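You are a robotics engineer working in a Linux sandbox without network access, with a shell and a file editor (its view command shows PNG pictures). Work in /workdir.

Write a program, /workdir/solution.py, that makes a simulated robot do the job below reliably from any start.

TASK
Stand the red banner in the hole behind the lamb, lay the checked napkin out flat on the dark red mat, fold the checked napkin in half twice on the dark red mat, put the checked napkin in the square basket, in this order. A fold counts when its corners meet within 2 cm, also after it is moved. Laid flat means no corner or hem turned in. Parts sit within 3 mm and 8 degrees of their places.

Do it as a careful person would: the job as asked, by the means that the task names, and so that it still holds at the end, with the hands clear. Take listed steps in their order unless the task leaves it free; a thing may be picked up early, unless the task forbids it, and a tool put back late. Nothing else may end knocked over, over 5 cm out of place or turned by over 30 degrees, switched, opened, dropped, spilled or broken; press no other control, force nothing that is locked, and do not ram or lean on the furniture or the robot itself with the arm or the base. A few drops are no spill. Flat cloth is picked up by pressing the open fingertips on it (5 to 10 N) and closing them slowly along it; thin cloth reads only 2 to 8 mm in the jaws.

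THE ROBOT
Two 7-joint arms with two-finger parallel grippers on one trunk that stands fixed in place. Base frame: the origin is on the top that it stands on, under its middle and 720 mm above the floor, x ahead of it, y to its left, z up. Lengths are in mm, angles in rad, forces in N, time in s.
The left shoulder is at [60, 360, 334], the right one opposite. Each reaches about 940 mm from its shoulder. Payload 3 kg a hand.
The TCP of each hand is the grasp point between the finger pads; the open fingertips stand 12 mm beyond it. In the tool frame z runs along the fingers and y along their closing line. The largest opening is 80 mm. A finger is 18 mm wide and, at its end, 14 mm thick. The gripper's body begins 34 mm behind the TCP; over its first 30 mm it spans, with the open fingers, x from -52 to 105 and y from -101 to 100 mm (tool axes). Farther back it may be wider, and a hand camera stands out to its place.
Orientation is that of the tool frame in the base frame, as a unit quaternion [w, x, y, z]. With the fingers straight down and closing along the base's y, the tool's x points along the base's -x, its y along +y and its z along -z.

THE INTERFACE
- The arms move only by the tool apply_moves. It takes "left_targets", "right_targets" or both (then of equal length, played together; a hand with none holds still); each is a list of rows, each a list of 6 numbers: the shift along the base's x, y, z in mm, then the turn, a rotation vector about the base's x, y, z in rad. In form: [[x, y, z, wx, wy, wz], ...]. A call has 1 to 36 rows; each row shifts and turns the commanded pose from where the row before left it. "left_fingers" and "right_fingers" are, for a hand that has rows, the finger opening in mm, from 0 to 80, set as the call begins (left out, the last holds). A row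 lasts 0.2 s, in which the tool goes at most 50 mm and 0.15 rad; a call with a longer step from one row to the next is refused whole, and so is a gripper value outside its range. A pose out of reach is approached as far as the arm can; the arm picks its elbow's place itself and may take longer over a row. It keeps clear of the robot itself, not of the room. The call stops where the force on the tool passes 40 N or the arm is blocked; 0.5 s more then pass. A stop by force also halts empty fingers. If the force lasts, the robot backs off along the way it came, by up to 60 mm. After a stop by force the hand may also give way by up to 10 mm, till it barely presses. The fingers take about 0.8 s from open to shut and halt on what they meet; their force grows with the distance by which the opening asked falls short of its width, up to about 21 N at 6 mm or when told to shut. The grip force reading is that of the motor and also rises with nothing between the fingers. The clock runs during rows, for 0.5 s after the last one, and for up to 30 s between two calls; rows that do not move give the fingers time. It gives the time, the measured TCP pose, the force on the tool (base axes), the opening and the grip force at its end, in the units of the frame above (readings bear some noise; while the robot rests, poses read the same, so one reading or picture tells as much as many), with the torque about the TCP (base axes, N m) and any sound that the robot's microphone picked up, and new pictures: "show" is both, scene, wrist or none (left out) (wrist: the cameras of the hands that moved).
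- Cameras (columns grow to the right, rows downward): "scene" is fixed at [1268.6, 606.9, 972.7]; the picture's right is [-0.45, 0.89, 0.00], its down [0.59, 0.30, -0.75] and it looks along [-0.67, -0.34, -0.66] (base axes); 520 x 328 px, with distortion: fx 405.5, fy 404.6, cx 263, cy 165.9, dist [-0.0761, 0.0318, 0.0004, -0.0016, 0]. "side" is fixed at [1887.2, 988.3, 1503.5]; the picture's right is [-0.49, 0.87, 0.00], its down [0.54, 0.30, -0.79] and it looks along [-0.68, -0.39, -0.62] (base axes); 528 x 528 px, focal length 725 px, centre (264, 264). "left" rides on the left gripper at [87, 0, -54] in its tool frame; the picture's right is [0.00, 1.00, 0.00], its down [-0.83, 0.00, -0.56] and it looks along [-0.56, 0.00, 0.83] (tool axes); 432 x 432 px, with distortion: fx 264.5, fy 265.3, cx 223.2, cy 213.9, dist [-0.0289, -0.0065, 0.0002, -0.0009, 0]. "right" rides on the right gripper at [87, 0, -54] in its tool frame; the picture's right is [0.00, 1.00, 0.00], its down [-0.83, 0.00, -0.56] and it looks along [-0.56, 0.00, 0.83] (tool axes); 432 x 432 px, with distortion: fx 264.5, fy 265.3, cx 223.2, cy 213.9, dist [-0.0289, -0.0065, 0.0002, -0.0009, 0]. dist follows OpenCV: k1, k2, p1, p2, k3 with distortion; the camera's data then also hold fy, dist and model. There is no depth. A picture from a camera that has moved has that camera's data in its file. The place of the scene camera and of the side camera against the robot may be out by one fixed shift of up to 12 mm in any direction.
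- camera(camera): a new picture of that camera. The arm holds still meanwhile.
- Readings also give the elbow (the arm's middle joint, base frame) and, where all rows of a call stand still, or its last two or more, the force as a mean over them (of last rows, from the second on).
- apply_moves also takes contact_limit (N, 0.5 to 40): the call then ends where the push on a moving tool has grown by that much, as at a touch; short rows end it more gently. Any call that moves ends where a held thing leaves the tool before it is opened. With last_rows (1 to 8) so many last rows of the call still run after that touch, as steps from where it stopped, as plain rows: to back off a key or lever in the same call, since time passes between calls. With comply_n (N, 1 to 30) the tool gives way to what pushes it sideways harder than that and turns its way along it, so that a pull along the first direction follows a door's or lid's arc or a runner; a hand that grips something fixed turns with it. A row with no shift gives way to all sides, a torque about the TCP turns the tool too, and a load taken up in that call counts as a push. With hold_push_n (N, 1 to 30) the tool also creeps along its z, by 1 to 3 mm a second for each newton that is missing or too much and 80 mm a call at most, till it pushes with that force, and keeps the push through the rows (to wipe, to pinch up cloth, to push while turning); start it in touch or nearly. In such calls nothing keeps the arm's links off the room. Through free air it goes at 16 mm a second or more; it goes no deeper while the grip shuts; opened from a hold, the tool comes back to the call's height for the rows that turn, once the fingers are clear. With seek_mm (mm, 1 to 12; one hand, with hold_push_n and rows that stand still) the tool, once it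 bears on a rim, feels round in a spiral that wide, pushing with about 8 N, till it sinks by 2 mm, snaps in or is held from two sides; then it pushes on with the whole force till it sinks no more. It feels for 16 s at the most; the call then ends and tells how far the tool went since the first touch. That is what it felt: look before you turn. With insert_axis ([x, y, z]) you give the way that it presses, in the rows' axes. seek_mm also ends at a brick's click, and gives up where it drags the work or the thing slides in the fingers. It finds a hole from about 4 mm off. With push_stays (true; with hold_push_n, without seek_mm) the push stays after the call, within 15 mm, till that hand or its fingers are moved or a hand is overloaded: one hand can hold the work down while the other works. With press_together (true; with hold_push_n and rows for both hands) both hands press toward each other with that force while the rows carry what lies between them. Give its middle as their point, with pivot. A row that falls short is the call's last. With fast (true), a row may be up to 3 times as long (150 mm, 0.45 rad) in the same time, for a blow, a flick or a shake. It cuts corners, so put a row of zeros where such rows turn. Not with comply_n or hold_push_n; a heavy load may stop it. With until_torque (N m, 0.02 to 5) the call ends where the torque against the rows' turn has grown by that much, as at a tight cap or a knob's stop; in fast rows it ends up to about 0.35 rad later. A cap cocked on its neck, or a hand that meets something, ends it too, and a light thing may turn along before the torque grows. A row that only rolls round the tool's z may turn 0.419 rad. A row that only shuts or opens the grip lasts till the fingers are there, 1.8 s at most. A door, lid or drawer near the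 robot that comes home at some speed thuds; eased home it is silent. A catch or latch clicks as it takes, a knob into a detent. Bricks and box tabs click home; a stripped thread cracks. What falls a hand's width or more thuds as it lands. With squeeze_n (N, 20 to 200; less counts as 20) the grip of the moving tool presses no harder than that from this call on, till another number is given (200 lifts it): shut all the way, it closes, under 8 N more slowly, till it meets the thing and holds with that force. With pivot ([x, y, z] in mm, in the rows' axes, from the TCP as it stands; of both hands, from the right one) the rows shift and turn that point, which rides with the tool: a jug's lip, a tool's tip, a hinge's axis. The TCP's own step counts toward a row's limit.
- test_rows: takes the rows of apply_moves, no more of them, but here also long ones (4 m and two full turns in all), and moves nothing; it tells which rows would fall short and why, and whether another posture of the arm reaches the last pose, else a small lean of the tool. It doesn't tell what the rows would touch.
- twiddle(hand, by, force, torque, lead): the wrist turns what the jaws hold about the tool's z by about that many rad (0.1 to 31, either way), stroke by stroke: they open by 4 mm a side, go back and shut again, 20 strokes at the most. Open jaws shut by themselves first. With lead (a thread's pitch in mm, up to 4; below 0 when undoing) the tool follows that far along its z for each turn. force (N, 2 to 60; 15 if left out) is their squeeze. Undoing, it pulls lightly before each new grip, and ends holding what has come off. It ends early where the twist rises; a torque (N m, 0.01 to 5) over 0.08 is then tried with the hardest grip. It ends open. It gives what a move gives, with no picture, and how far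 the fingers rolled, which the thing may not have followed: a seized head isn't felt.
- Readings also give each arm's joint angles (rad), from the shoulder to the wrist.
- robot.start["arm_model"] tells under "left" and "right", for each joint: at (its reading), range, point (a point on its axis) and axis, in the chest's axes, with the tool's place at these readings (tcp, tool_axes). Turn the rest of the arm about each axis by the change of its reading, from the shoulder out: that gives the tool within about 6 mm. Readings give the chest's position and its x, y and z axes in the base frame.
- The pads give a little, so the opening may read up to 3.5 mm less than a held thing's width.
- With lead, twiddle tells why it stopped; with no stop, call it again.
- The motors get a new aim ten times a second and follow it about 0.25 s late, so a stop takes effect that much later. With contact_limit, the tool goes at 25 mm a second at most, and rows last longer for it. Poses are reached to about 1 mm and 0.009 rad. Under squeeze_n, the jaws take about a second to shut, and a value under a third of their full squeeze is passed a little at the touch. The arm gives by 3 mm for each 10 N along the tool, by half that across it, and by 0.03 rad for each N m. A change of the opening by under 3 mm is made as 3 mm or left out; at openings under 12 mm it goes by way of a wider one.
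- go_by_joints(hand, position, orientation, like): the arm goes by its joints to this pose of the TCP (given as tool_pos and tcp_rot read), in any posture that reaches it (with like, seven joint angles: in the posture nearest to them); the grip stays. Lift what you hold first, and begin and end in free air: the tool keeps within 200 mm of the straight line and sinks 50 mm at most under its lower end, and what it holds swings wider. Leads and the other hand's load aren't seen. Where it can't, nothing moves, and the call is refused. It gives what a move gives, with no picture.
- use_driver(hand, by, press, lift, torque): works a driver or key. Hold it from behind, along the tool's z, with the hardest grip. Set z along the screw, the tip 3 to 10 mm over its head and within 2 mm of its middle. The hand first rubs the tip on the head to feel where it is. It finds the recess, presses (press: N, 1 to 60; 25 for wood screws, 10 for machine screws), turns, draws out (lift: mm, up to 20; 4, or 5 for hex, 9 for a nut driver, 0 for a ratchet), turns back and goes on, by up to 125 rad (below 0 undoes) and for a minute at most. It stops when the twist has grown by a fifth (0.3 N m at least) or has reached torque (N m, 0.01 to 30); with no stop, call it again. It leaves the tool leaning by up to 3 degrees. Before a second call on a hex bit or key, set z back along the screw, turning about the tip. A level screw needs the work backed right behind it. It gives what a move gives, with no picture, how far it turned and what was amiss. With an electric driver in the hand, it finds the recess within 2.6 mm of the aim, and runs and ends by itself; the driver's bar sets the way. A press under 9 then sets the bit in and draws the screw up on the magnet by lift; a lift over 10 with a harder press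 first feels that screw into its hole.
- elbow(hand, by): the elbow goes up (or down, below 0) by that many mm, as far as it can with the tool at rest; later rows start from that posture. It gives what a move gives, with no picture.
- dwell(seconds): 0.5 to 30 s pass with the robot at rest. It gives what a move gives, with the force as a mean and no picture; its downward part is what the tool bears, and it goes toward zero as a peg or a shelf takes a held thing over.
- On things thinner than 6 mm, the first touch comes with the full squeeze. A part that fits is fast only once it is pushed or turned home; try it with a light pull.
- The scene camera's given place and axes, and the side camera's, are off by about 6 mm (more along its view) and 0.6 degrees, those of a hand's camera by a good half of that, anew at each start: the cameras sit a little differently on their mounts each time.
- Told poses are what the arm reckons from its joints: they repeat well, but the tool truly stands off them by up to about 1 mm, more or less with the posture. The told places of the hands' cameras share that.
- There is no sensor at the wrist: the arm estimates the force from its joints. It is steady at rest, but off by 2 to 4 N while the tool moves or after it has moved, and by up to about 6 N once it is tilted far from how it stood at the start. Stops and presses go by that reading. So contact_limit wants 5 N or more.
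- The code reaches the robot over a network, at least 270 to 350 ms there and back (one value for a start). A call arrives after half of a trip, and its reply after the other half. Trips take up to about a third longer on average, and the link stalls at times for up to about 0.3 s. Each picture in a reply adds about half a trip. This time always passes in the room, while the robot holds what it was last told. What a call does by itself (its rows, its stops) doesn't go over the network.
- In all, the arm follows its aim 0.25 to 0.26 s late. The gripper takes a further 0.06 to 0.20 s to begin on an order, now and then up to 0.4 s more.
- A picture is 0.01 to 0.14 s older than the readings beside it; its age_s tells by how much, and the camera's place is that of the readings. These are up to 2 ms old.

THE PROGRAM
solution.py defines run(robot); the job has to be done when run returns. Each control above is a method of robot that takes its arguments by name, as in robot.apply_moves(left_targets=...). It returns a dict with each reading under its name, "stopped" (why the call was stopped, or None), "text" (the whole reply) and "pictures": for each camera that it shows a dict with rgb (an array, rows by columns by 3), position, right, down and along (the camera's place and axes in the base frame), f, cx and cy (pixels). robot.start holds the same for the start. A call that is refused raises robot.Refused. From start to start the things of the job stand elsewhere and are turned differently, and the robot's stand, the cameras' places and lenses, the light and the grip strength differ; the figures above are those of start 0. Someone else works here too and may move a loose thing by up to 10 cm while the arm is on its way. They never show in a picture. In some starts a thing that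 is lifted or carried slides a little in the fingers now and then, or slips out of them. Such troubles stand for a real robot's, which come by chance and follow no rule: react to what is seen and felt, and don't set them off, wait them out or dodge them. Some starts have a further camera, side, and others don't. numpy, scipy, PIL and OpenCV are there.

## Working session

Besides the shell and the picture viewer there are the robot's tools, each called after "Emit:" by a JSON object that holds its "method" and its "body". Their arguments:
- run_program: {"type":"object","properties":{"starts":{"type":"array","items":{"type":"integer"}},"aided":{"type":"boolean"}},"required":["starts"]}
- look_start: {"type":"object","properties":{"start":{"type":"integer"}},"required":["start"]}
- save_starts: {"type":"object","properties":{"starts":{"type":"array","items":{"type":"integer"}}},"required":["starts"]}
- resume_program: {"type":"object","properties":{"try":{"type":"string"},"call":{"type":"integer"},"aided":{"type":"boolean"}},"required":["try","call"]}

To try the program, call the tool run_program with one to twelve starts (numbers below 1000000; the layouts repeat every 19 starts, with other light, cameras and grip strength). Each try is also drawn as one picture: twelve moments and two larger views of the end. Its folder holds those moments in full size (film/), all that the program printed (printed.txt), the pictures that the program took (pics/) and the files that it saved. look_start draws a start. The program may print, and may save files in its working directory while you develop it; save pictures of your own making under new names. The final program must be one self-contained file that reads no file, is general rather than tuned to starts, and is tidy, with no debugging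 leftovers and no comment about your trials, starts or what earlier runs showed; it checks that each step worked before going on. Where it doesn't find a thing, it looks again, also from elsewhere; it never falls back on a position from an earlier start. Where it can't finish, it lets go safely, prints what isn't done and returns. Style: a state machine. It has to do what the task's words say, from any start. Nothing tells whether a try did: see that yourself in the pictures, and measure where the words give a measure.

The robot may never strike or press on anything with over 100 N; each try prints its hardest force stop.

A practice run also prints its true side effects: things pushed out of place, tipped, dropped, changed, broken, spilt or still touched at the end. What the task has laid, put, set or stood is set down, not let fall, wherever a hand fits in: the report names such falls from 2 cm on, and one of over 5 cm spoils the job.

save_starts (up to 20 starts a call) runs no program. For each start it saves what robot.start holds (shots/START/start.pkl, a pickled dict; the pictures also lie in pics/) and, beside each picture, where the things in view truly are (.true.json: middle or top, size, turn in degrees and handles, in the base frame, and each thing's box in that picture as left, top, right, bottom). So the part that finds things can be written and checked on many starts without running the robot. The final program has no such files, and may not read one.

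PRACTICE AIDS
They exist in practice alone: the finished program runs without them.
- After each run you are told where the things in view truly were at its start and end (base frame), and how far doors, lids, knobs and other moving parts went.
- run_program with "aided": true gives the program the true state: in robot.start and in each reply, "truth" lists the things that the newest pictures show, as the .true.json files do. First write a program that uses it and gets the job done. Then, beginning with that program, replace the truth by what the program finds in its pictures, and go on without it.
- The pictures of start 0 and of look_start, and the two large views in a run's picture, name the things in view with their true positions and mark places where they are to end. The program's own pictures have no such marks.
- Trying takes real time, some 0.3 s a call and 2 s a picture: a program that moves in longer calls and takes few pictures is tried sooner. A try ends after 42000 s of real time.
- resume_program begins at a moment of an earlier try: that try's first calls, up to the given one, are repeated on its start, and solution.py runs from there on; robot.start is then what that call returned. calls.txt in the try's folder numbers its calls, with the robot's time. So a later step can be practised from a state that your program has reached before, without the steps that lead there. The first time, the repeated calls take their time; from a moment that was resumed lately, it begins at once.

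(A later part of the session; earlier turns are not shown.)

```bash
cd /workdir; cat src/c_cloth.py
```

```text
# ---------------------------------------------------------------- the napkin's shape

def left_of(direction):
    return np.array([-direction[1], direction[0]])


def deal(grips):
    """Which hand takes which of two grips, each a place and a closing direction."""
    return dict(zip(BOTH, sorted(grips, key=lambda grip: grip[0] @ heading(-55))))


def within_press(grips):
    return all(can_press(hand, grip[0]) for hand, grip in deal(grips).items())


class Corner:
    """A corner of an outline, with the directions of the hems that leave it."""

    def __init__(self, outline, index):
        self.index = index
        self.ahead, self.behind, meet = self.hems(outline, 6, 32)
        self.angle = (bearing(self.behind) - bearing(self.ahead)) % 360
        self.inward = heading(bearing(self.ahead) + self.angle / 2)
        self.point = meet if norm(meet - outline[index]) < 7 else outline[index]
        self.ideal = self.hems(outline, 22, 70)[2]
        self.blunt = float(((outline - self.ideal) @ self.inward).min())

    def hems(self, outline, near, far):
        """The directions of the two hems between those distances from the corner, and where their lines meet."""
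        arms = [outline[(self.index + sign * np.arange(near, far)) % len(outline)] for sign in (1, -1)]
        ahead, behind = (unit(outer.mean(0) - inner.mean(0)) for inner, outer in (np.split(arm, 2) for arm in arms))
        run = np.linalg.lstsq(np.c_[ahead, -behind], arms[1].mean(0) - arms[0].mean(0), rcond=None)[0][0]
        return ahead, behind, arms[0].mean(0) + run * ahead


class Napkin:
    """The napkin's outline from above: anticlockwise points, a millimetre apart."""

    def __init__(self, view, outline, whole):
        self.view, self.whole = view, whole
        smooth = ndimage.gaussian_filter1d(outline, 2.0, axis=0, mode='wrap')
        self.outline = resample(np.r_[smooth, smooth[:1]], 1.0)
        self.share = area(self.outline) / NAPKIN_SIDE ** 2
        self.box = Box(self.outline)

    def peaks(self, span):
        """The indices at which the outline juts out sharply, taken over that span to either side."""
        ahead, behind = (np.roll(self.outline, shift, 0) - self.outline for shift in (-span, span))
        angle = np.degrees(np.arctan2(*behind.T[::-1]) - np.arctan2(*ahead.T[::-1])) % 360
        sharpest = angle == ndimage.minimum_filter1d(angle, 2 * span + 1, mode='wrap')
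        return np.flatnonzero(sharpest & (angle < 130))

    def corners(self):
        return [Corner(self.outline, index) for index in self.peaks(20)]

    def tips(self, course):
        """The tips of the layers that show at the corner which points along course."""
        front = self.outline[np.argmax(self.outline @ heading(course))]
        return np.array([front] + [p for p in self.outline[self.peaks(5)]
                                   if norm(p - front) < 36 and (front - p) @ heading(course) < 16])

    def corner_toward(self, direction):
        return Corner(self.outline, int(np.argmax(self.outline @ direction)))

    def stretch(self, first, second):
        """The outline from one corner on to another."""
        count = (second.index - first.index) % len(self.outline) + 1
        return np.roll(self.outline, -first.index, 0)[:count]

    def side(self, facing):
        """The side whose outward bearing is nearest to facing."""
        return Side(self, *(self.corner_toward(heading(self.box.facing(facing) + turn)) for turn in (-45, 45)))

    def sides(self):
        return [self.side(self.box.yaw + turn) for turn in (0, 90, 180, 270)]

    def best_hem(self, facing):
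        """The stretch within reach that looks most like a whole hem and faces that way, or None."""
        sides = [Side(self, a, b) for a, b in permutations(self.corners(), 2)]
        hems = [s for s in sides if 200 < s.length < 320 and s.flaw() < 140 * self.share and s.in_reach()]
        return min(hems, default=None, key=lambda s: s.flaw() - 25 * heading(s.facing) @ heading(facing))

    def diagonal(self):
        """Grips for two corners that lie so far apart that they are opposite ones, or None."""
        first, second = (self.corner_toward(sign * self.box.axes[np.argmax(self.box.size)]) for sign in (1, -1))
        grips = [(c.point + 32 * c.inward, left_of(c.inward)) for c in (first, second)]
        return grips if within_press(grips) and norm(first.point - second.point) > 365 else None

    def white_stripe(self, point, along):
        """How far along from a point the middle of the nearest white stripe lies."""
        run, across = np.meshgrid(np.arange(-2 * CHECKS, 2 * CHECKS), np.arange(-6, CHECKS - 6))
        places = point + np.dstack([run, across]) @ [along, left_of(along)]
        light = self.view.sample(np.dstack([places, np.full_like(run, MAT_TOP + CLOTH)]))[0][..., 0].mean(0)
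        wave = (light - light.mean()) * np.hanning(len(light)) @ np.exp(2j * np.pi * run[0] / CHECKS)
        return np.angle(wave) * CHECKS / (2 * np.pi)

    def halving_grips(self):
        """Grips at the middles of two opposite hems, both on the same edge of the same stripe."""
        (first, forth), (second, back) = grips = [self.side(facing).middle_grip(12) for facing in (0, 180)]
        stripes = np.array([self.white_stripe(*grip) for grip in grips])
        shifts = min((nearest_turn(stripes + (edge, -edge), 0, CHECKS) for edge in (-CHECKS / 4, CHECKS / 4)), key=norm)
        PAR('%.0f,%.0f=' % tuple(shifts), 0)
        return [(first + shifts[0] * forth, forth), (second + shifts[1] * back, back)]

    def bluntest_corner(self):
        return max((side.first for side in self.sides()), key=lambda corner: corner.blunt)

    def is_taut(self):
        return self.share > 0.92 and all(s.length > 278 and s.bend < 18 for s in self.sides())

    def is_flat(self):
        return self.is_taut() and self.bluntest_corner().blunt < 11.5

    def is_folded(self, times):
        short, long = np.sort(self.box.size)
        if times == 1:
            return 0.47 < self.share < 0.52 and short < 162 and 295 < long < 319 and max(s.bend for s in self.sides()) < 16
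        return 0.21 < self.share < 0.3 and long < 180

    def overhang(self):
        """By how much the layers of a napkin that is folded twice are shifted against each other."""
        return max(side.length for side in self.sides()) - NAPKIN_SIDE / 2

    def is_packet(self):
        return 0.18 < self.share < 0.3 and self.box.size.max() < 190


class Side:
    """The part of a napkin's outline between two of its corners."""

    def __init__(self, napkin, first, second):
        self.first, self.second = first, second
        self.points = napkin.stretch(first, second)
        self.length = norm(second.point - first.point)
        self.along = unit(second.point - first.point)
        self.facing = bearing(self.along) - 90
        self.bend = float(np.abs((self.points - first.point) @ left_of(self.along)).max())

    def flaw(self):
        """How unlike a whole hem with two square corners this side is."""
        skew = sum(max(abs(corner.angle - 90) - 20, 0) for corner in (self.first, self.second))
        return abs(self.length - NAPKIN_SIDE) + abs(len(self.points) - NAPKIN_SIDE) + self.bend + skew

    def in_reach(self):
        return within_press(self.corner_grips())

    def middle_grip(self, inset, onward=0.0):
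        """A place set in from the side's middle, and the side's direction there."""
        run = (self.points - self.first.point) @ self.along - onward
        a, b = (self.points[np.argmin(np.abs(run - self.length / 2 - reach))] for reach in (-30, 30))
        return (a + b) / 2 + inset * left_of(unit(b - a)), unit(b - a)

    def corner_grips(self, depth=33.0, inset=12.0):
        """For each end, a place on the adjoining side and a closing direction across this one."""
        ends = ((self.first.point, self.first.behind, self.first.ahead),
                (self.second.point, self.second.ahead, self.second.behind))
        return [(point + depth * adjoining + inset * own, unit(adjoining + left_of(self.along)))
                for point, adjoining, own in ends]


def find_napkin(view, grounds, z, half=340, cell=1.0):
    """The napkin, or None. On the grounds' warm colours all of it shows, elsewhere its blue checks do."""
    plan = Plan(view, at(view.origin, z), half, cell)
    r, _, b = channels(plan.rgb)
    on_ground = np.any([plan.within(ground.corners(-10)) for ground in grounds if ground], 0)
    checks = plan.closed(is_blue(plan.rgb) & plan.seen, 22)
    cloth = plan.opened(np.where(on_ground, (b > 0.8 * r) & plan.seen, checks), 5)
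    for outline in plan.outlines(cloth)[:4]:
        inside = plan.within(outline)
        if area(outline) > 5000 and checks[inside].mean() > 0.6 and np.percentile(r[inside], 85) > 0.5:
            rim = ndimage.binary_dilation(inside, iterations=3)
            return Napkin(view, outline, whole=bool(plan.seen[rim].all()))
    return None
```

```bash
cd /workdir; sed -n 1,330p src/d_job.py
```

```text
# ---------------------------------------------------------------- the job

class Job:
    """The state machine. Each state is a method that returns the next state, or None at the end."""

    STEPS = ('stand the banner in the hole behind the lamb', 'lay the napkin out flat on the mat',
             'fold the napkin in half', 'fold the napkin in half again', 'put the napkin in the basket')
    VISITS = {'survey': 2, 'find_banner': 6, 'take_banner': 5, 'plant_banner': 5, 'inspect_napkin': 14, 'inspect_basket': 12}

    def __init__(self, robot):
        self.arms = Arms(robot)
        self.white = None
        self.mount_error = np.zeros((2, 3))   # the camera's shift and tilt on the hand
        self.mat = self.basket = self.home = self.block = self.hole = self.ball = self.flag = self.napkin = None
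        self.trailing = 0.0
        self.steps_done = 0
        self.visits = Counter()
        self.history = ['start']

    def run(self, state=None):
        state, setbacks = state or self.survey, 0
        while state:
            name = state.__name__
            self.visits[name] += 1
            self.history.append(name)
            if self.visits[name] > self.VISITS.get(name, 5) or setbacks > 3:
                print(f'Giving up: {name} does not succeed.')
                break
            try:
                state, setbacks = state(), 0
            except Setback as setback:
                print(f'{name}: {setback}')
                self.let_go()
                setbacks += 1
                state = self.survey if name == 'survey' else self.inspect_basket if self.steps_done > 3 else self.inspect_napkin if self.steps_done else self.find_banner
        for step in self.STEPS[self.steps_done:]:
            print(f'Not done: {step}.')

    def let_go(self):
        """Set down what the hands hold and take them clear."""
        arms = self.arms
        shut = [h for h in BOTH if arms.opening(h) < 15]
        with suppress(Setback):
            if self.steps_done and shut and all(self.mat.holds(arms.position(h)[:2]) for h in shut):
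                arms.follow({h: [(at(arms.position(h), min(arms.position(h)[2], 45)), None)] for h in shut}, step=20)
        for opening, height in ((44, 90), (80, TRAVEL_Z)):
            with suppress(Setback):
                arms.set_fingers(BOTH, opening)
            with suppress(Setback):
                arms.rise(BOTH, height)
        for hand in BOTH:
            arms.untwist(hand)

    # ---- looking

    def view(self):
        return View(self.arms.reply, self.white, self.mount_error)

    def look_from(self, camera, yaw, pitch):
        rotation = tool(yaw, pitch)
        self.arms.travel(LEFT, camera - rotation @ CAMERA_IN_TOOL, rotation, fingers=80, picture=True)
        return self.view()

    def look_down(self, place, height, yaw=0.0, pitch=CAMERA_TILT):
        return self.look_from(at(place, height), yaw, pitch)

    def look_aslant(self, point, distance, yaw):
        tilt = np.radians(CAMERA_TILT)
        return self.look_from(point + distance * at(-np.sin(tilt) * heading(yaw), np.cos(tilt)), yaw, 0)

    def search(self, what, find, first=None):
        """Look over the table from one place after another until find succeeds."""
        middle = -150.0 if self.mat is None else self.mat.centre[1]
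        places = [(440, middle + 480), (540, middle + 380), (420, middle + 250), (420, middle + 60), (400, middle + 600)]
        for place in ([] if first is None else [within_reach(LEFT, first, 0, 520)]) + places:
            found = find(self.look_down(place, 520))
            if found is not None:
                return found
        raise Setback(f'{what} is not to be seen')

    def rest_right_arm(self):
        if norm(self.arms.aim[RIGHT][0] - REST[RIGHT]) > 20:
            self.arms.travel(RIGHT, REST[RIGHT], tool())
        for hand in BOTH:
            self.arms.untwist(hand)

    def survey(self):
        """Learn the light, the mat's place and how the camera sits on the hand."""
        self.rest_right_arm()
        self.white = np.ones(3)
        self.white = self.search('the table', table_colour)
        mat = find_mat(self.view()) or self.search('the mat', find_mat)
        place = np.array([mat.centre[0], mat.corners()[:, 1].max() - MAT_SIZE[1] / 2])
        for aside in (80, 20, -40):
            error = find_mount_error(self.look_down(place + (-20, aside), 220))
            if error is not None:
                self.mount_error[0] += error
                break
        else:
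            raise Setback('the finger pads do not show against the mat')
        for height in (520, 570):
            self.mat = find_mat(self.look_down(place + (0, 40), height))
            if self.mat and np.abs(self.mat.size - MAT_SIZE).max() < 40:
                return self.find_banner
            place = self.mat.centre if self.mat else place
        raise Setback('the mat does not show whole')

    # ---- the banner

    def outward(self, place):
        return bearing(place[:2] - SHOULDER[LEFT])

    def locate_hole(self, lamb):
        for turn, out in ((0, 50), (-40, 90), (30, 20)):
            yaw = self.outward(lamb)
            hole = find_hole(self.look_down(lamb[:2] + out * heading(yaw), 290, yaw + turn))
            if hole is not None:
                return hole
        raise Setback('the hole behind the lamb is not to be seen')

    def locate_upright_banner(self, place):
        """The ball and the flag's bearing of a banner that stands at about this place, or None."""
        views = []
        for turn in (20, -50, -90, 55):
            views.append(self.look_near(at(place, CROSS_HEIGHT), self.outward(place) + turn))
            ball = find_ball(views, place)
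            flag = None if ball is None else find_flag(views, ball)
            if flag is not None:
                return ball, flag
        return None

    def look_near(self, point, yaw):
        return self.look_from(point + at(-90 * heading(yaw), 180), yaw, 15)

    def find_banner(self):
        lamb = self.search('the lamb', find_lamb)
        self.block = find_block(self.view())
        if self.block is None:
            self.block = self.search("the banner's block", find_block)
        self.hole = self.locate_hole(lamb)
        found = self.locate_upright_banner(self.block)
        if found is None:
            raise Setback('the banner does not stand in its block')
        self.ball, self.flag = found
        return self.take_banner

    def take_banner(self):
        """Grip the pole just under its ball, the flag between the fingers, and draw it out."""
        arms = self.arms
        yaw = nearest_turn(self.flag, self.outward(self.ball) - 45, 180)
        axis = unit(at(np.tan(np.radians(BLOCK_LEAN)) * heading(self.flag), 1))
        rotation = turn_onto(UP, axis) @ tool(yaw, POLE_PITCH)
        arms.travel(LEFT, self.ball + 40 * axis, rotation, fingers=44, picture=True)
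        view = self.view()
        spots = yellow_spots(view, self.ball, self.ball[2], 6)
        if not spots:
            raise Setback('the banner is no longer where it was')
        ball = view.on_level(spots[0], self.ball[2])
        arms.follow({LEFT: [(ball - GRIP_BELOW_BALL * axis, None), (None, None)]}, step=15, picture=True)
        view = self.view()
        seen = find_held_ball(view)
        if seen is None or norm(seen - view.pixel(ball)) > 25:
            raise Setback('the banner is not between the fingers')
        arms.set_fingers([LEFT], 0)
        if not 5 < arms.opening(LEFT) < 12:
            raise Setback('the fingers did not close on the pole')
        arms.shift({LEFT: 60 * axis}, step=10)
        return self.plant_banner

    def plant_banner(self):
        """Bring the pole's foot over the hole by sight and lower it until it bears."""
        arms = self.arms
        rotation = tool(self.outward(self.hole), POLE_PITCH)
        hover = at(self.hole, HOLE_TOP + POLE_LENGTH - GRIP_BELOW_BALL + 42)
        arms.follow({LEFT: [(hover + 6 * UP, rotation), (hover, None), (None, None)]}, step=30, picture=True)
        for _ in range(6):
            view = self.view()
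            pole, hole = find_held_pole(view), find_hole(view)
            if pole is None or hole is None:
                raise Setback('the pole or the hole does not show')
            self.hole = hole
            foot, axis = pole
            if angle_between(axis, UP) > 3 or norm((hole - foot)[:2]) > 8:
                turn = turn_onto(axis, UP)
                arms.follow({LEFT: [(hole + 42 * UP + turn @ (view.tool_position - foot), turn @ view.tool_rotation),
                                    (None, None)]}, step=15, picture=True)
                continue
            arms.shift({LEFT: hole + 5 * UP - foot}, step=10)
            sunk = self.lower_until_touch(HOLE_DEPTH + 9) - 5
            if sunk > HOLE_DEPTH - 6:
                arms.shift({LEFT: 2 * UP})
                arms.set_fingers([LEFT], 44)
                arms.shift({LEFT: 60 * UP}, step=15)
                return self.check_banner
            arms.follow({LEFT: [(view.tool_position, None), (None, None)]}, step=10, picture=True)
        raise Setback('the pole does not go into the hole')

    def lower_until_touch(self, depth):
        """Lower the left hand slowly until it meets something; returns how far it went."""
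        top = self.arms.position(LEFT)[2]
        try:
            self.arms.send({LEFT: [[0, 0, -depth / 30, 0, 0, 0]] * 30}, contact_limit=7)
        except Setback:
            pass
        position, rotation = self.arms.aim[LEFT]
        self.arms.aim[LEFT] = (at(position, self.arms.position(LEFT)[2]), rotation)
        return top - self.arms.position(LEFT)[2]

    def check_banner(self):
        found = self.locate_upright_banner(self.hole)
        if found is None or angle_between(found[0] - self.hole + HOLE_DEPTH * UP, UP) > 8:
            raise Setback('the banner does not stand in the hole')
        self.ball = found[0]
        self.steps_done = 1
        return self.inspect_napkin

    # ---- the napkin

    def locate_napkin(self):
        def from_afar(view):
            return find_napkin(view, [self.mat], MAT_TOP, 440, 2)

        napkin = self.napkin
        for attempt in range(4):
            if napkin is None:
                napkin = self.search('the napkin', from_afar)
            place, size = (napkin.box.centre, norm(napkin.box.size)) if isinstance(napkin, Napkin) else napkin
            height = np.clip(0.9 * size + 60 * attempt, 290, 480)
            view = self.look_down(within_reach(LEFT, place - (25 * attempt, 0), 0, 660), height, 0, 18)
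            napkin = find_napkin(view, [self.mat, self.basket], MAT_TOP + CLOTH)
            if napkin and napkin.whole and norm(napkin.box.centre - place) < 90:
                return napkin
        raise Setback('the napkin does not show whole')

    def level_camera(self):
        """Look at the napkin again with the hand turned half round; it truly lies midway between the two sights."""
        first = self.napkin
        second = find_napkin(self.look_from(first.view.origin, -180, 18), [self.mat], MAT_TOP + CLOTH)
        if second and second.whole and norm(second.box.centre - first.box.centre) < 20:
            seen, reverse = (at(centroid(napkin.outline), MAT_TOP) for napkin in (first, second))
            self.mount_error[1] = find_mount_tilt(first.view, seen, (seen + reverse) / 2)

    def work_place(self):
        """Where on the mat both arms reach well."""
        x, y = self.mat.centre
        return np.array([np.clip(465, x - 62, x + 62), np.clip(-30, y - 110, y + 110)])

    def inspect_napkin(self):
        self.rest_right_arm()
        napkin = self.napkin = self.locate_napkin()
        if self.mat.holds(napkin.outline) and not self.mount_error[1].any():
            self.level_camera()
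            napkin = self.napkin = self.locate_napkin()
        self.steps_done, reached = 1, self.steps_done
        if not self.mat.holds(napkin.outline, 60):
            return self.shake_out_napkin if self.visits['fetch_napkin'] > 1 or self.basket else self.fetch_napkin
        last = self.history[-2]
        if last == 'spread_napkin' and napkin.share > 0.78 and napkin.side(self.trailing + 180).in_reach():
            return self.smooth_napkin
        if last == 'smooth_napkin' and napkin.share > 0.92 and 7 < napkin.bluntest_corner().blunt < 22:
            return self.stroke_corner
        if self.mat.holds(napkin.outline):
            if napkin.is_flat():
                self.steps_done = 2
                return self.fold_once
            if reached >= 2 and napkin.is_folded(1):
                self.steps_done = 3
                return self.fold_again
            if reached >= 3 and napkin.is_folded(2):
                self.steps_done = 4
                return self.nip_corners
        if napkin.best_hem(self.trailing) and self.history[-6:].count('spread_napkin') < 3:
            return self.spread_napkin
        if napkin.diagonal() and self.history[-2:].count('open_napkin') == 0:
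            return self.open_napkin
        return self.shake_out_napkin

    def press(self, poses, opening, level=MAT_TOP + CLOTH, depth=2.0):
        """Set the open fingertips on cloth whose top lies at that level; the arm gives by depth."""
        arms, paths, touch = self.arms, {}, {}
        for hand, (place, rotation) in poses.items():
            if norm(arms.aim[hand][0] - at(place, 50)) > 120:
                arms.travel(hand, at(place, TRAVEL_Z), rotation, fingers=opening)
        arms.follow({h: [(at(place, level + 45), rotation)] * 3 for h, (place, rotation) in poses.items()}, fingers=opening)
        arms.forget_aims(poses)
        for hand, (place, rotation) in poses.items():
            z = touch[hand] = level + 0.3 - min(rotation[2] @ (x, 0, 12) for x in (-9, 9))
            paths[hand] = [(at(place, z + above), rotation) for above in (8, 3, -depth, -depth)]
        try:
            arms.follow(paths, step=[16, 2.5, 0.8, 1])
        except Setback:
            if any(norm(arms.position(h) - at(poses[h][0], touch[h])) > 3 for h in poses):
                raise

    def pinch(self, poses, opening, level=MAT_TOP + CLOTH, depth=2.0):
        """Press the open fingertips on the cloth and shut them along it."""
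        arms = self.arms
        self.press(poses, opening, level, depth)
        tremor = [[0.02 * (-1) ** i, 0, 0, 0, 0, 0] for i in range(6)]
        try:
            arms.send({h: tremor for h in poses}, 0)
        except Setback:
            arms.set_fingers(poses, 0)

    def check_holding(self, hands):
        for hand in hands:
            if self.arms.opening(hand) < 1.2:
                raise Setback(f'the {hand} hand holds no cloth')

    def pinch_ridge(self, grips, opening):
        """Pinch up a ridge between two grips and lift it a little; over a short ridge the wrists lean apart."""
        grips = deal(grips)
        across = grips[RIGHT][0] - grips[LEFT][0]
        pitch = np.interp(norm(across), (120, 215, 280), (-23, -16, 0))
        self.pinch({hand: (place, tool(nearest_turn(bearing(closing) + 90, bearing(across) + turn, 180), pitch))
                    for turn, (hand, (place, closing)) in zip((0, 180), grips.items())}, opening, depth=PAR('dp', 2.0))
        self.arms.rise(BOTH, 34, step=8)
        self.check_holding(BOTH)
        return Ridge(self.arms, norm(across), bearing(across), pitch)

    def ground(self, place):
        """The height of what the napkin lies on at a place."""
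        if self.basket and self.basket.holds(place):
            return BASKET_FLOOR + MAT_TOP * self.mat.holds(self.basket.centre)
        return MAT_TOP * self.mat.holds(place, 20)

    def gather(self, place, rotation, opening=80):
        """Shut the left hand's fingers on a corner from both sides, which takes all its layers."""
```

```bash
cd /workdir; sed -n 330,700p src/d_job.py
```

```text
        """Shut the left hand's fingers on a corner from both sides, which takes all its layers."""
        self.pinch({LEFT: (place, rotation)}, opening, self.ground(place), depth=PAR('gd',0.7) if can_press(LEFT, place) else -0.3)

    def fetch_napkin(self):
        """Draw the napkin over the mat by one corner, which opens the hems that trail."""
        arms, napkin = self.arms, self.napkin
        corner = napkin.corner_toward(heading(-45))
        place = corner.point + 38 * corner.ahead + 20 * corner.behind
        level = self.ground(place) + CLOTH
        self.pinch({LEFT: (place, tool(nearest_turn(bearing(corner.ahead) - 90, -30, 180)))}, 50, level)
        arms.rise([LEFT], 50, step=10)
        self.check_holding([LEFT])
        y = self.mat.centre[1]
        arms.follow({LEFT: [((670, y + 260, 100), None), ((520, y + 20, 75), tool(-30)),
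                            ((370, y - 90, 45), tool(-50)), ((380, y - 83, 22), None)]}, step=25)
        arms.set_fingers([LEFT], 30)
        self.napkin, self.trailing = (np.array([480, y + 50]), 450), 0
        return self.inspect_napkin

    def fingers_fit(self, corner):
        """Whether the open left hand can stand over a corner, clear of the basket's rim and the banner."""
        place = corner.point + 30 * corner.inward
        tips = [place + a * corner.inward + b * left_of(corner.inward) for a in (-12, 12) for b in (-54, 0, 54)]
        on_rim = self.basket and any(self.basket.holds(t, 6) for t in tips) and not self.basket.holds(tips, -10)
        return not on_rim and MIN_REACH + 20 < reach(LEFT, place) < MAX_REACH and norm(place - self.hole[:2]) > 150

    def shake_out_napkin(self):
        """Let the napkin hang from one corner and lay it out lengthwise, which shows the opposite corner."""
        arms, napkin = self.arms, self.napkin
        corners = list(filter(self.fingers_fit, napkin.corners()))
        corners = corners or list(filter(self.fingers_fit, map(napkin.corner_toward, heading(np.arange(8) * 45).T)))
        if not corners:
            raise Setback('no corner of the napkin can be reached')
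        corner = min(corners, key=lambda c: c.inward @ heading(self.trailing) - 2 * can_press(LEFT, c.point))
        self.trailing += 100
        place = corner.point + 34 * corner.inward
        yaw = nearest_turn(bearing(corner.inward), easy_yaw(LEFT, place), 180)
        if can_press(LEFT, place):
            self.pinch({LEFT: (place, tool(yaw))}, 40, self.ground(place) + CLOTH)
        else:
            self.gather(corner.point + 26 * corner.inward, tool(yaw))
        arms.rise([LEFT], 50, step=10)
        self.check_holding([LEFT])
        y = max(-230, self.mat.centre[1] - 170)
        arms.follow({LEFT: [(at(place, 430), None), ((620, max(place[1], y + 280), 430), tool(-60)),
                            ((660, y + 580, 430), None), (None, None)]}, step=25)
        self.check_holding([LEFT])
        path = (660, 540, 380), (620, 300, 110), (570, 150, 45), (520, 0, 45), (523, 8, 24)
        arms.follow({LEFT: [((x, y + ahead, z), None) for x, ahead, z in path]}, step=25)
        arms.set_fingers([LEFT], 50)
        self.napkin, self.trailing = (np.array([560, y + 170]), 450), 80
        return self.inspect_napkin

    def open_napkin(self):
        """Hang the napkin from two opposite corners and lay it down as a triangle, which shows two hems."""
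        ridge = self.pinch_ridge(self.napkin.diagonal(), 44)
        place = self.work_place()
        ridge.turn = -90
        self.lay_doubled(ridge, place - (70, 20), 0, 212)
        self.napkin, self.trailing = (place + (50, -20), 470), 180
        return self.inspect_napkin

    def spread_napkin(self):
        """Hang the napkin from the two corners of one hem and draw it out over the mat."""
        arms, hem = self.arms, self.napkin.best_hem(self.trailing)
        ridge = self.pinch_ridge(hem.corner_grips(), 47)
        ridge.turn, facing = (-90, 0) if nearest_turn(hem.facing - ridge.turn, 0) > 0 else (0, -90)
        place = self.work_place()
        ridge.lead(place, facing, [(-30, 200), (-170, 310), (-170, 310)], step=25)
        self.check_holding(BOTH)
        ridge.lead(place, facing, [(-170, 270), (-125, 225), (45, 75), (108, 36), (98, 25), (100, 20), (100, 16), (112, 16)],
                   step=[20, 20, 20, 20, 4, 2, 0.8, 4])
        arms.move_jaws({h: at(38 * heading(facing), 0) for h in BOTH}, 66)
        arms.rise(BOTH, TRAVEL_Z, step=25)
        self.napkin, self.trailing = (place, 425), facing + 180
        return self.inspect_napkin

    def smooth_napkin(self):
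        """Set a fingertip on each corner of the hem that was laid last, and draw the cloth taut."""
        facing = self.trailing + 180
        hem = self.napkin.side(facing)
        slack = [max(NAPKIN_SIDE - self.napkin.side(facing + turn).length, 0) for turn in (-90, 90)]
        outward = heading(self.napkin.box.facing(facing))
        strokes = [self.mat.nearest(corner.point + (length + 10) * outward + apart * hem.along, -10) - corner.point
                   for corner, length, apart in zip((hem.first, hem.second), slack, (-6, 6))]
        grips = deal([(*grip, stroke) for grip, stroke in zip(hem.corner_grips(-12), strokes)])
        across = bearing(grips[RIGHT][0] - grips[LEFT][0])
        self.press({hand: (grips[hand][0], tool(across + turn)) for hand, turn in zip(BOTH, (0, 180))}, 30)
        self.arms.shift({hand: at(grips[hand][2], 0) for hand in BOTH}, step=2)
        self.arms.rise(BOTH, TRAVEL_Z, step=25)
        return self.inspect_napkin

    def stroke_corner(self):
        """Brush a corner that stands up or is turned in outward with the shut fingers."""
        corner = self.napkin.bluntest_corner()
        stroke = [at(corner.ideal + inset * corner.inward, z) for inset, z in ((55, 26), (50, 21), (10, 21), (10, 60))]
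        self.arms.travel(RIGHT, at(stroke[0], 50), tool(90, -15), fingers=0)
        self.arms.follow({RIGHT: [(point, None) for point in stroke]}, step=4)
        return self.inspect_napkin

    def lay_doubled(self, ridge, start, facing, drop=150.0):
        """Lift a ridge till both halves hang free, and lay them down together from start on."""
        self.arms.rise(BOTH, drop + 20, step=18)
        ridge.swing(start, drop + 20, nearest_turn(facing + 90, -45, 180), step=20)
        self.check_holding(BOTH)
        descent = drop * np.array([(0.07, 1.03), (0.47, 0.88), (0.8, 0.67), (1.1, 0.39)])
        ridge.lead(start, facing, [*descent, (drop + 45, 30), (drop + 65, 24), (drop + 75, 22)], step=[14] * 6 + [4])
        self.arms.move_jaws({h: at(10 * heading(facing), 0) for h in BOTH}, 28)
        self.arms.rise(BOTH, TRAVEL_Z, step=25)

    def fold_once(self):
        """Lift the napkin by the middles of two opposite hems and lay it down doubled."""
        ridge = self.pinch_ridge(self.napkin.halving_grips(), PAR('w1', 44))
        place = self.work_place()
        self.lay_doubled(ridge, place + (0, 145), -90)
        self.napkin, self.trailing = (place, 410), 90
        return self.inspect_napkin

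    def fold_again(self):
        """Lift the strip by the middles of its long sides and lay it down doubled."""
        hems = self.napkin.side(90)
        grip, _ = hems.middle_grip(PAR('il',4), PAR('ol',1))
        opposite = grip + PAR('len',124) * left_of(hems.along) - PAR('on',-3) * hems.along
        ridge = self.pinch_ridge([(grip, hems.along), (opposite, hems.along)], 46)
        start = self.mat.nearest(RUNWAY_START, -45)
        self.lay_doubled(ridge, start, RUNWAY)
        self.napkin, self.trailing = (start + 160 * heading(RUNWAY), 220), RUNWAY + 135
        return self.inspect_napkin

    def look_at_tips(self, course):
        """The tips of the four corners: those that show from close by, and the top one, which may lie within the others."""
        place, rotation = self.napkin.corner_toward(heading(course)).point, tool(course + 180, 20)
        self.arms.travel(LEFT, at(place, 150) - rotation @ CAMERA_IN_TOOL, rotation, fingers=80, picture=True)
        close = find_napkin(self.view(), [self.mat, self.basket], self.ground(place) + 2 * CLOTH, 120, 0.5)
        if close is None:
            raise Setback("the napkin's corners are not where they were")
        hems = self.napkin.side(course + 45)
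        return np.r_[close.tips(course), [hems.second.point - NAPKIN_SIDE / 2 * hems.along]]

    def nip_corners(self):
        """Push the tips of the four corners onto one another from both sides."""
        course = self.napkin.box.facing(RUNWAY) + 135
        axes = np.array([heading(course), heading(course + 90)])
        tips = self.look_at_tips(course)
        PAR('e%d/%d=' % (width(tips), width(tips[:-1])) + _short(), 0)
        ahead, aside = (tips @ axes.T).T
        line = min(ahead.max() - 8, ahead.min() - 2)
        left, right = max(aside + ahead - line), min(aside - ahead + line)
        half = np.clip(left - right + 14, 46, 78) / 2
        pads = [(line, (left + right) / 2 + side) @ axes for side in (half, -half)]
        if self.basket and self.basket.holds(tips):
            pads = [self.basket.nearest(pad, -26) for pad in pads]
        place, across = np.mean(pads, 0), pads[0] - pads[1]
        self.pinch({LEFT: (place, tool(bearing(across) + 90, 5))}, norm(across), self.ground(place), depth=-0.3)
        with suppress(Slipped):
            self.arms.set_fingers([LEFT], 30)
        self.arms.go(LEFT, at(place, 52), step=15)
        return self.inspect_basket

    # ---- the basket

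    def locate_basket(self):
        self.rest_right_arm()
        self.basket = self.search('the basket', find_basket, self.basket and self.basket.centre - (40, 0))
        self.home = self.home or self.basket
        block = find_block(self.view())
        if block is not None:
            self.block = block
        return self.basket

    def inspect_basket(self):
        basket = self.locate_basket()
        napkin = self.napkin = self.locate_napkin()
        folded, inside = napkin.is_packet(), basket.holds(napkin.outline, 0)
        if folded and self.history[-2] == 'nip_corners' and napkin.overhang() > 13 and self.history[-6:].count('nip_corners') < 3:
            return self.nip_corners
        if folded and not inside:
            goal, facing = self.berth()
            ready = norm(basket.centre - goal) < 15 and abs(basket.facing(facing) - facing) < 7
            return self.draw_into_basket if ready or basket.holds(self.crease_root(), -10) else self.bring_basket
        if folded and self.history[-2] == 'draw_into_basket':
            return self.nip_corners
        if self.basket_is_away():
            return self.return_basket
        self.steps_done = 5 if folded else 1
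        return None if folded else self.inspect_napkin

    def basket_is_away(self):
        return self.basket and norm(self.basket.centre - self.home.centre) > 25

    def carry_basket(self, goal, facing):
        """Carry the basket by its far wall, just over the table and round the banner's block; facing is that wall's."""
        arms, start, home = self.arms, self.basket.centre, self.home

        def pose(centre, facing, level):
            grip = centre + (BASKET_SIDE - BASKET_WALL) / 2 * heading(facing)
            return at(grip, level + BASKET_RIM - 9), tool(facing - 90)

        stages = [(start, self.basket.facing(-22))]
        lane = max(self.block[0] + 170, 600)
        ends = np.clip([start[1], goal[1]], self.block[1] - 120, self.block[1] + 160)
        if np.ptp(ends) > 30:
            stages += [(np.array([lane, y]), home.yaw) for y in ends]
        stages += [(goal + 20 * (goal[1] < ends[1] < ends[0] - 30), facing), (goal, facing)]
        levels = [MAT_TOP * self.mat.holds(centre, 20) for centre in (start, goal)]
        arms.travel(LEFT, *pose(*stages[0], levels[0] + 45), fingers=24)
        arms.go(LEFT, *pose(*stages[0], levels[0]), step=6)
        arms.set_fingers([LEFT], 0)
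        if not 3 < arms.opening(LEFT) < 12:
            raise Setback("the fingers did not close on the basket's wall")
        path = [pose(*stage, 36) for stage in stages] + [pose(goal, facing, levels[1] + 0.5)] * 2
        try:
            arms.follow({LEFT: path}, step=[4] + [18] * (len(stages) - 1) + [3, 3])
        finally:
            facing = bearing(arms.rotation(LEFT)[:, 1])
            centre = arms.position(LEFT)[:2] - BASKET_SIDE / 2 * heading(facing)
            self.basket = Box(centre + BASKET_SIDE / np.sqrt(2) * heading(facing + np.arange(45, 360, 90)).T)
        arms.set_fingers([LEFT], 20)
        arms.rise([LEFT], 80, step=15)

    def crease_root(self):
        """The middle of the line on which the last crease stands."""
        return self.napkin.side(RUNWAY).middle_grip(18, PAR('rl', 8))[0]

    def berth(self):
        """The place for the basket just beyond the napkin's crease, and the bearing that leads into it."""
        facing = self.napkin.box.facing(RUNWAY)
        return self.crease_root() + (BASKET_SIDE / 2 + 62) * heading(facing), facing

    def bring_basket(self):
        """Both hands cannot reach the basket where it stands, so bring it to the napkin."""
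        goal, facing = self.berth()
        self.carry_basket(goal, facing - 90)
        return self.inspect_basket

    def grip_crease(self, ridge, root, facing):
        """Take both ends of the crease: one fingertip holds the cloth down while the other turns the crease up."""
        arms, opening, ground = self.arms, 42, self.ground(root)
        ahead, aside = heading(facing), heading(facing + 90)
        places = {LEFT: root + (opening / 2 - PAR('bl', 13)) * ahead + PAR('sl', 66) * aside,
                  RIGHT: root + (opening / 2 - PAR('br', 3)) * ahead - PAR('sr', 60) * aside}
        yaws, rolls, draws = (dict(zip(BOTH, pair)) for pair in ((facing - 90, facing + 90), (-2, 2), (8, 18)))

        def grip(hand, pressing=False):
            arms.rise([hand], 50)
            if pressing:
                pose = places[hand] - PAR('pb', 10) * ahead, tool(yaws[hand], ridge.pitch, rolls[hand])
                self.press({hand: pose}, opening, ground + 1.5 * CLOTH)
            else:
                arms.follow({hand: [(at(places[hand], ground + z), None) for z in (46, 18, 18)]}, step=5, fingers=opening)
            arms.move_jaws({hand: at(-draws[hand] * ahead, 0)}, 0)
            PAR('%s%.1f=' % ('p' if pressing else 'g', arms.opening(hand)), 0)
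            return arms.opening(hand) > 1.2

        for hand in BOTH:
            arms.travel(hand, at(places[hand], TRAVEL_Z), tool(yaws[hand], ridge.pitch), fingers=opening)
        arms.follow({hand: [(at(places[hand], ground + 55), None)] * 2 for hand in BOTH})
        if not grip(LEFT):
            grip(LEFT, pressing=True)
        self.check_holding([LEFT])
        if not grip(RIGHT):
            arms.rise([LEFT], 86, step=6)
            if not grip(RIGHT):
                grip(RIGHT, pressing=True)
        arms.rise(BOTH, 86, step=6)
        self.check_holding(BOTH)

    def draw_into_basket(self):
        """Held by both ends of its crease the napkin keeps its shape; draw it in over the rim that way."""
        arms, basket, root, facing = self.arms, self.basket, self.crease_root(), self.napkin.box.facing(RUNWAY)
        ridge = Ridge(arms, 124, facing - 90, -23)
        self.grip_crease(ridge, root, facing)
        facing = basket.facing(facing)
        ridge.turn, rim = facing - 90, basket.centre - BASKET_SIDE / 2 * heading(facing)
        end = BASKET_SIDE - BASKET_WALL - PAR('end', 38)
        path = [(ahead, z) for ahead, z in ((-32, 82), (45, 82), (110, 40), (end - 10, 29))
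                if ahead > (root - rim) @ heading(facing)]
        ridge.lead(rim, facing, [*path, (end, 27)], step=[10] * len(path) + [4])
        arms.move_jaws({hand: 4 * UP for hand in BOTH}, 24)
        arms.rise(BOTH, TRAVEL_Z, step=25)
        self.napkin = (basket.centre, BASKET_SIDE)
        return self.inspect_basket

    def return_basket(self):
        try:
            self.carry_basket(self.home.centre, self.home.yaw)
        finally:
            self.napkin = (self.basket.centre, BASKET_SIDE)
        return self.inspect_basket


def run(robot):
    Job(robot).run()
```

```bash
cd /workdir; cat src/b_vision.py
```

```text
# ---------------------------------------------------------------- pictures

class View:
    """A picture of the left hand's camera with its geometry; the table's grey has colour 1, 1, 1."""

    def __init__(self, reply, white, mount_error):
        picture = reply['pictures'][LEFT]
        w, x, y, z = reply['left_tcp_rot']
        self.tool_rotation = Rotation.from_quat([x, y, z, w]).as_matrix()
        self.tool_position = np.array(reply['left_tool_pos'], float)
        self.pads = self.tool_position + self.tool_rotation @ PADS_IN_TOOL
        shift, tilt = mount_error @ self.tool_rotation.T
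        tilt = Rotation.from_rotvec(tilt)
        self.origin = self.pads + tilt.apply(picture['position'] + shift - self.pads)
        self.axes = tilt.apply([picture['right'], picture['down'], picture['along']])
        self.focal = picture['f']
        self.lens = np.array([[self.focal, 0, picture['cx']],
                              [0, picture.get('fy') or self.focal, picture['cy']], [0, 0, 1.0]])
        dist = picture.get('dist')
        self.dist = np.zeros(5) if dist is None else np.array(dist, float)
        self.rgb = cv2.GaussianBlur((np.asarray(picture['rgb']) / white).astype(np.float32), (0, 0), 0.6)
        self.clear = self._past_fingers(reply['left_gripper_width'])

    def _past_fingers(self, opening):
        """The pixels that the hand itself does not hide."""
        clear = np.ones(self.rgb.shape[:2], np.uint8)
        half = opening / 2 - 4
        tips = np.array([[11.0, -half, 13.0], [11.0, half, 13.0]]) @ self.tool_rotation.T
        (left, row), (right, _) = self.pixel(self.tool_position + tips).astype(int)
        clear[row:, :left] = clear[row:, right:] = clear[row + 115:] = 0
        return clear

    def pixel(self, points):
        local = (np.asarray(points, float) - self.origin) @ self.axes.T
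        depth = np.maximum(local[..., 2], 1e-3)
        x, y = np.clip(local[..., 0] / depth, -3, 3), np.clip(local[..., 1] / depth, -3, 3)
        k1, k2, p1, p2, k3 = self.dist
        r2 = np.minimum(x * x + y * y, 2.0)
        gain = 1 + r2 * (k1 + r2 * (k2 + r2 * k3))
        bent = np.stack([x * gain + 2 * p1 * x * y + p2 * (r2 + 2 * x * x),
                         y * gain + 2 * p2 * x * y + p1 * (r2 + 2 * y * y)], -1)
        return bent * np.diag(self.lens)[:2] + self.lens[:2, 2]

    def ray(self, pixels):
        pixels = np.asarray(pixels, float)
        flat = cv2.undistortPoints(pixels.reshape(-1, 1, 2), self.lens, self.dist).reshape(-1, 2)
        rays = np.c_[flat, np.ones(len(flat))] @ self.axes
        return (rays / np.linalg.norm(rays, axis=1, keepdims=True)).reshape(pixels.shape[:-1] + (3,))

    def on_level(self, pixels, z):
        rays = self.ray(pixels)
        return self.origin + rays * (z - self.origin[2]) / np.minimum(rays[..., 2:], -1e-3)

    def scale(self, point):
        """Pixels per mm at a point."""
        return self.focal / max((point - self.origin) @ self.axes[2], 1.0)

    def sample(self, grid):
        """The colours at a grid of points, and which of the points are in clear view."""
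        u, v = np.moveaxis(self.pixel(grid).astype(np.float32), -1, 0)
        return (cv2.remap(self.rgb, u, v, cv2.INTER_LINEAR),
                cv2.remap(self.clear, u, v, cv2.INTER_NEAREST) > 0)


class Plan:
    """A square of a view, redrawn from straight above at the level of its centre."""

    def __init__(self, view, centre, half, cell=1.0):
        self.low, self.cell = np.asarray(centre[:2], float) - half, cell
        ticks = np.arange(0, 2 * half, cell)
        x, y = np.meshgrid(ticks + self.low[0], ticks + self.low[1])
        self.rgb, self.seen = view.sample(np.dstack([x, y, np.full_like(x, centre[2])]))

    def disc(self, diameter):
        size = int(diameter / self.cell) | 1
        return cv2.getStructuringElement(cv2.MORPH_ELLIPSE, (size, size))

    def closed(self, mask, diameter):
        return cv2.morphologyEx(mask.astype(np.uint8), cv2.MORPH_CLOSE, self.disc(diameter)) > 0

    def opened(self, mask, diameter):
        return cv2.morphologyEx(mask.astype(np.uint8), cv2.MORPH_OPEN, self.disc(diameter)) > 0

    def within(self, polygon):
        mask = np.zeros(self.seen.shape, np.uint8)
        return cv2.fillPoly(mask, [np.round((polygon - self.low) / self.cell).astype(np.int32)], 1) > 0

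    def outlines(self, mask):
        """The outlines of a mask's patches in the base frame, anticlockwise, the largest first."""
        found = cv2.findContours(mask.astype(np.uint8), cv2.RETR_EXTERNAL, cv2.CHAIN_APPROX_NONE)[0]
        found = sorted(found, key=cv2.contourArea, reverse=True)
        return [c[::-1, 0] * self.cell + self.low for c in found]


class Box:
    """The smallest rectangle round an outline; size[0] runs along yaw, which lies near the base's x."""

    def __init__(self, outline):
        self.yaw = nearest_turn(cv2.minAreaRect(outline.astype(np.float32))[2], 0, 90)
        self.axes = np.array([heading(self.yaw), heading(self.yaw + 90)])
        local = outline @ self.axes.T
        self.size = local.max(0) - local.min(0)
        self.centre = (local.max(0) + local.min(0)) / 2 @ self.axes

    def facing(self, about):
        """The outward bearing of the side that faces most nearly that way."""
        return nearest_turn(self.yaw, about, 90)

    def corners(self, margin=0.0):
        signs = np.array([[-1, -1], [1, -1], [1, 1], [-1, 1]])
        return self.centre + signs * (self.size / 2 + margin) @ self.axes

    def nearest(self, point, margin):
        half = self.size / 2 + margin
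        return self.centre + np.clip((point - self.centre) @ self.axes.T, -half, half) @ self.axes

    def holds(self, points, margin=0.0):
        return bool((np.abs((points - self.centre) @ self.axes.T) <= self.size / 2 + margin).all())


def area(outline):
    return cv2.contourArea(outline.astype(np.float32))


def centroid(outline):
    moments = cv2.moments(outline.astype(np.float32))
    return np.array([moments['m10'], moments['m01']]) / moments['m00']


def channels(rgb):
    return np.moveaxis(rgb, -1, 0)


def is_red(rgb):
    r, g, b = channels(rgb)
    return (g < 0.55 * r) & (b < 0.6 * r) & (r > 0.12)


def is_green(rgb):
    r, g, b = channels(rgb)
    return (g > 1.25 * r) & (g > 1.5 * b) & (g > r + 0.06)


def is_yellow(rgb, dimmest=0.5):
    r, g, b = channels(rgb)
    return (g > 0.52 * r) & (g < r) & (b < 0.36 * g) & (r > dimmest)


def is_wood(rgb, palest):
    r, g, b = channels(rgb)
    return (g > 0.55 * r) & (g < 0.92 * r) & (b < palest * r) & (r > 0.5)


def is_brown(rgb):
    r, g, b = channels(rgb)
    return (g > 0.5 * r) & (g < 0.87 * r) & (b < 0.78 * r) & (r < 0.75)


def is_blue(rgb):
    r, _, b = channels(rgb)
    return b > 1.2 * r + 0.04


def patches(mask, least):
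    """The pixels (column, row) of each connected patch of a mask, the largest first."""
    labels, _ = ndimage.label(mask)
    found = []
    for number, (rows, columns) in enumerate(ndimage.find_objects(labels), 1):
        pixels = np.argwhere(labels[rows, columns] == number)[:, ::-1] + (columns.start, rows.start)
        if len(pixels) >= least:
            found.append(pixels)
    return sorted(found, key=len, reverse=True)


def triangulate(sightings):
    """The point nearest to the rays of some (view, pixel) pairs, and by how much they miss it."""
    across = [(np.eye(3) - np.outer(v.ray(p), v.ray(p)), v.origin) for v, p in sightings]
    point = np.linalg.lstsq(sum(m for m, _ in across), sum(m @ o for m, o in across), rcond=None)[0]
    return point, max(norm(m @ (point - o)) for m, o in across)


def table_colour(view):
    """The colour of the grey table under the camera, or None."""
    plan = Plan(view, at(view.origin, 0), 260, 4)
    colours = plan.rgb[plan.seen]
    colours = colours[(colours.min(1) > 0.55 * colours.max(1)) & (colours.min(1) > 45)]
    if len(colours) < 500:
        return None
    return np.median(colours / colours[:, 1:2], 0) * np.percentile(colours[:, 1], 60)


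def find_mount_error(view):
    """How far the camera sits from its told place, from the open black pads seen against the mat."""
    r, g, _ = channels(view.rgb)
    redness = r - g
    dark = (redness < 0.5 * np.median(redness[view.clear > 0])) & (g < 0.42)
    dark[:int(view.lens[1, 2]) + 40] = False
    pads = patches(ndimage.binary_opening(dark, np.ones((5, 5))), 1200)
    if len(pads) != 2:
        return None
    first, second = view.ray(sorted((p.mean(0) for p in pads), key=lambda p: p[0])) @ view.tool_rotation
    far = np.linalg.lstsq(np.c_[-first, second], [0, PADS_APART, 0], rcond=None)[0]
    camera = (view.origin - view.tool_position) @ view.tool_rotation
    error = PADS_IN_TOOL - camera - (first * far[0] + second * far[1]) / 2
    return error if norm(error) < 18 else None


def find_mount_tilt(view, seen, true):
    """The camera's turn about the finger pads, in tool axes, that takes a point as seen to its true place."""
    return np.cross(unit(seen - view.pads), unit(true - view.pads)) @ view.tool_rotation


def find_mat(view):
    """The box round as much of the mat as the view shows, or None."""
    plan = Plan(view, at(view.origin, MAT_TOP), 480, 2)
    outlines = plan.outlines(plan.opened(is_red(plan.rgb) & plan.seen, 24))
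    if not outlines or area(outlines[0]) < 22000:
        return None
    return Box(outlines[0])


def find_basket(view):
    """The box round the basket's rim, or None. The pale floor beyond the table must not count as wood."""
    plan = Plan(view, at(view.origin, BASKET_RIM), 440, 2)
    boxes = []
    for palest in (0.7, 0.62, 0.55):
        wood = ndimage.binary_fill_holes(plan.closed(plan.opened(is_wood(plan.rgb, palest) & plan.seen, 4), 22))
        boxes += [Box(outline) for mask in (plan.opened(wood, 50), wood) for outline in plan.outlines(mask)[:3]]
    boxes = [box for box in boxes if np.abs(box.size - BASKET_SIDE).max() < 15]
    return min(boxes, key=lambda box: norm(box.size - BASKET_SIDE), default=None)


def find_hole(view):
    """The mouth of the hole, a black disc in the lamb's green base, or None."""
    green = is_green(view.rgb)
    brightness = view.rgb[..., 1]
    dark = brightness < 0.45 * ndimage.grey_closing(brightness, 19)
    rows, columns = np.indices(green.shape)
    for pixels in patches(dark & (view.clear > 0), 8):
        centre = pixels.mean(0)
        radius = HOLE_RADIUS * view.scale(view.on_level(centre, HOLE_TOP))
        if not 0.3 < len(pixels) / (np.pi * radius ** 2) < 1.8:
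            continue
        for _ in range(3):
            distance = np.hypot(columns - centre[0], rows - centre[1])
            ring = (distance > radius + 1.5) & (distance < radius + 3)
            weight = np.clip(0.8 - brightness / max(np.median(brightness[ring]), 0.01), 1e-6, 0.6)
            centre = np.array(ndimage.center_of_mass(weight * (distance < radius + 2.5))[::-1])
        if green[ring].mean() > 0.65 and dark[ring].mean() < 0.05:
            return view.on_level(centre, HOLE_TOP)
    return None


def find_lamb(view):
    """Roughly where the lamb's green base is, or None."""
    plan = Plan(view, at(view.origin, HOLE_TOP), 440, 2)
    for outline in plan.outlines(plan.closed(is_green(plan.rgb) & plan.seen, 30)):
        box = Box(outline)
        if area(outline) > 700 and box.size.max() < 150 and box.size.min() < 85:
            return box.centre
    return None


def find_block(view):
    """Roughly where the dark block is that the banner first stands in, or None."""
    plan = Plan(view, at(view.origin, BLOCK_TOP), 440, 2)
    solid = plan.opened(plan.closed(plan.opened(is_brown(plan.rgb) & plan.seen, 10), 16), 26)
    for outline in plan.outlines(solid):
        box = Box(outline)
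        if area(outline) > 1300 and box.size.max() < 95:
            return box.centre
    return None


def yellow_spots(view, near, z, reach):
    """The small yellow patches that would lie within reach of a place if they were at height z."""
    spots = []
    for pixels in patches(is_yellow(view.rgb) & (view.clear > 0), 12):
        place = view.on_level(pixels.mean(0), z)
        if np.ptp(pixels, axis=0).max() / view.scale(place) < 34 and norm(place[:2] - near[:2]) < reach:
            spots.append(pixels.mean(0))
    return spots


def find_ball(views, near):
    """The ball on top of an upright banner that stands at about a given place, or None."""
    sightings = [(view, pixel) for view in views for pixel in yellow_spots(view, near, BALL_HEIGHT, 35)]
    fits = [triangulate(pair) for pair in combinations(sightings, 2) if pair[0][0] is not pair[1][0]]
    fits = [(miss + 0.3 * abs(point[2] - BALL_HEIGHT), point) for point, miss in fits]
    miss, point = min(fits, key=lambda fit: fit[0], default=(np.inf, None))
    return point if miss < 3.5 else None


def find_flag(views, ball):
    """The bearing of an upright banner's flag, from the yellow cross on it, or None."""
    offsets = [(view.on_level(pixel, CROSS_HEIGHT) - ball)[:2]
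               for view in views for pixel in yellow_spots(view, ball, CROSS_HEIGHT, CROSS_OUT + 7)
               if norm(pixel - view.pixel(ball)) > 1.5 * BALL_RADIUS * view.scale(ball)]
    offsets = [offset for offset in offsets if norm(offset) > CROSS_OUT - 7]
    return bearing(np.mean(offsets, 0)) if offsets else None


def find_held_ball(view):
    """The pixel of the ball of a banner between the fingers, or None."""
    yellow = is_yellow(view.rgb, dimmest=0.15)
    yellow[:int(view.pixel(view.tool_position)[1]) - 40] = False
    depth = ndimage.distance_transform_edt(ndimage.binary_fill_holes(yellow))
    if depth.max() < 12:
        return None
    return np.argwhere(depth > depth.max() - 1.5).mean(0)[::-1]


def find_foot(view):
    """The pixel of the middle of a held pole's foot, seen against the lamb's base, or None."""
    r, g, b = channels(view.rgb)
    wood = np.minimum(r, 1.4 * g) - b
    column, row = view.pixel(view.tool_position + view.tool_rotation @ [9, 0, 16]).astype(int)
    strip = np.zeros(wood.shape, bool)
    strip[:row, column - 26:column + 27] = True
    poles = [p for p in patches(strip & (wood > 0.3), 300) if p[:, 1].max() > row - 25]
    if not poles:
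        return None
    top = poles[0][:, 1].min()
    middle = int(round(poles[0][poles[0][:, 1] < top + 8, 0].mean()))
    if top < 8:
        return None
    across = wood[top + 4:top + 9, middle - 9:middle + 10].mean(0)
    weight = np.clip(across / across.max() - 0.35, 0, 0.3)
    along = wood[top - 6:top + 7, middle - 1:middle + 2].mean(1)
    behind, level = along[:3].mean(), along[-3:].mean()
    if level < behind + 0.15 or weight[0] + weight[-1] > 0.2:
        return None
    end = top + 6.5 - np.clip((along - behind) / (level - behind) * 2 - 0.5, 0, 1).sum()
    radius = POLE_RADIUS * view.scale(view.tool_position - (POLE_LENGTH - GRIP_BELOW_BALL) * UP)
    return np.array([middle + weight @ np.arange(-9, 10) / weight.sum(), end + radius])


def find_held_pole(view):
    """The foot and the upward axis of a pole that runs through the TCP, or None."""
    ball_pixel, foot_pixel = find_held_ball(view), find_foot(view)
    if ball_pixel is None or foot_pixel is None:
        return None
    to_ball, to_foot = view.ray([ball_pixel, foot_pixel])
    axis = UP
    for _ in range(8):
        ball = to_ball * np.linalg.lstsq(np.c_[to_ball, -axis], view.tool_position - view.origin, rcond=None)[0][0]
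        along = ball @ to_foot
        foot = to_foot * (along + np.sqrt(max(POLE_LENGTH ** 2 - ball @ ball + along ** 2, 0)))
        axis = unit(ball - foot)
    return view.origin + foot, axis
```

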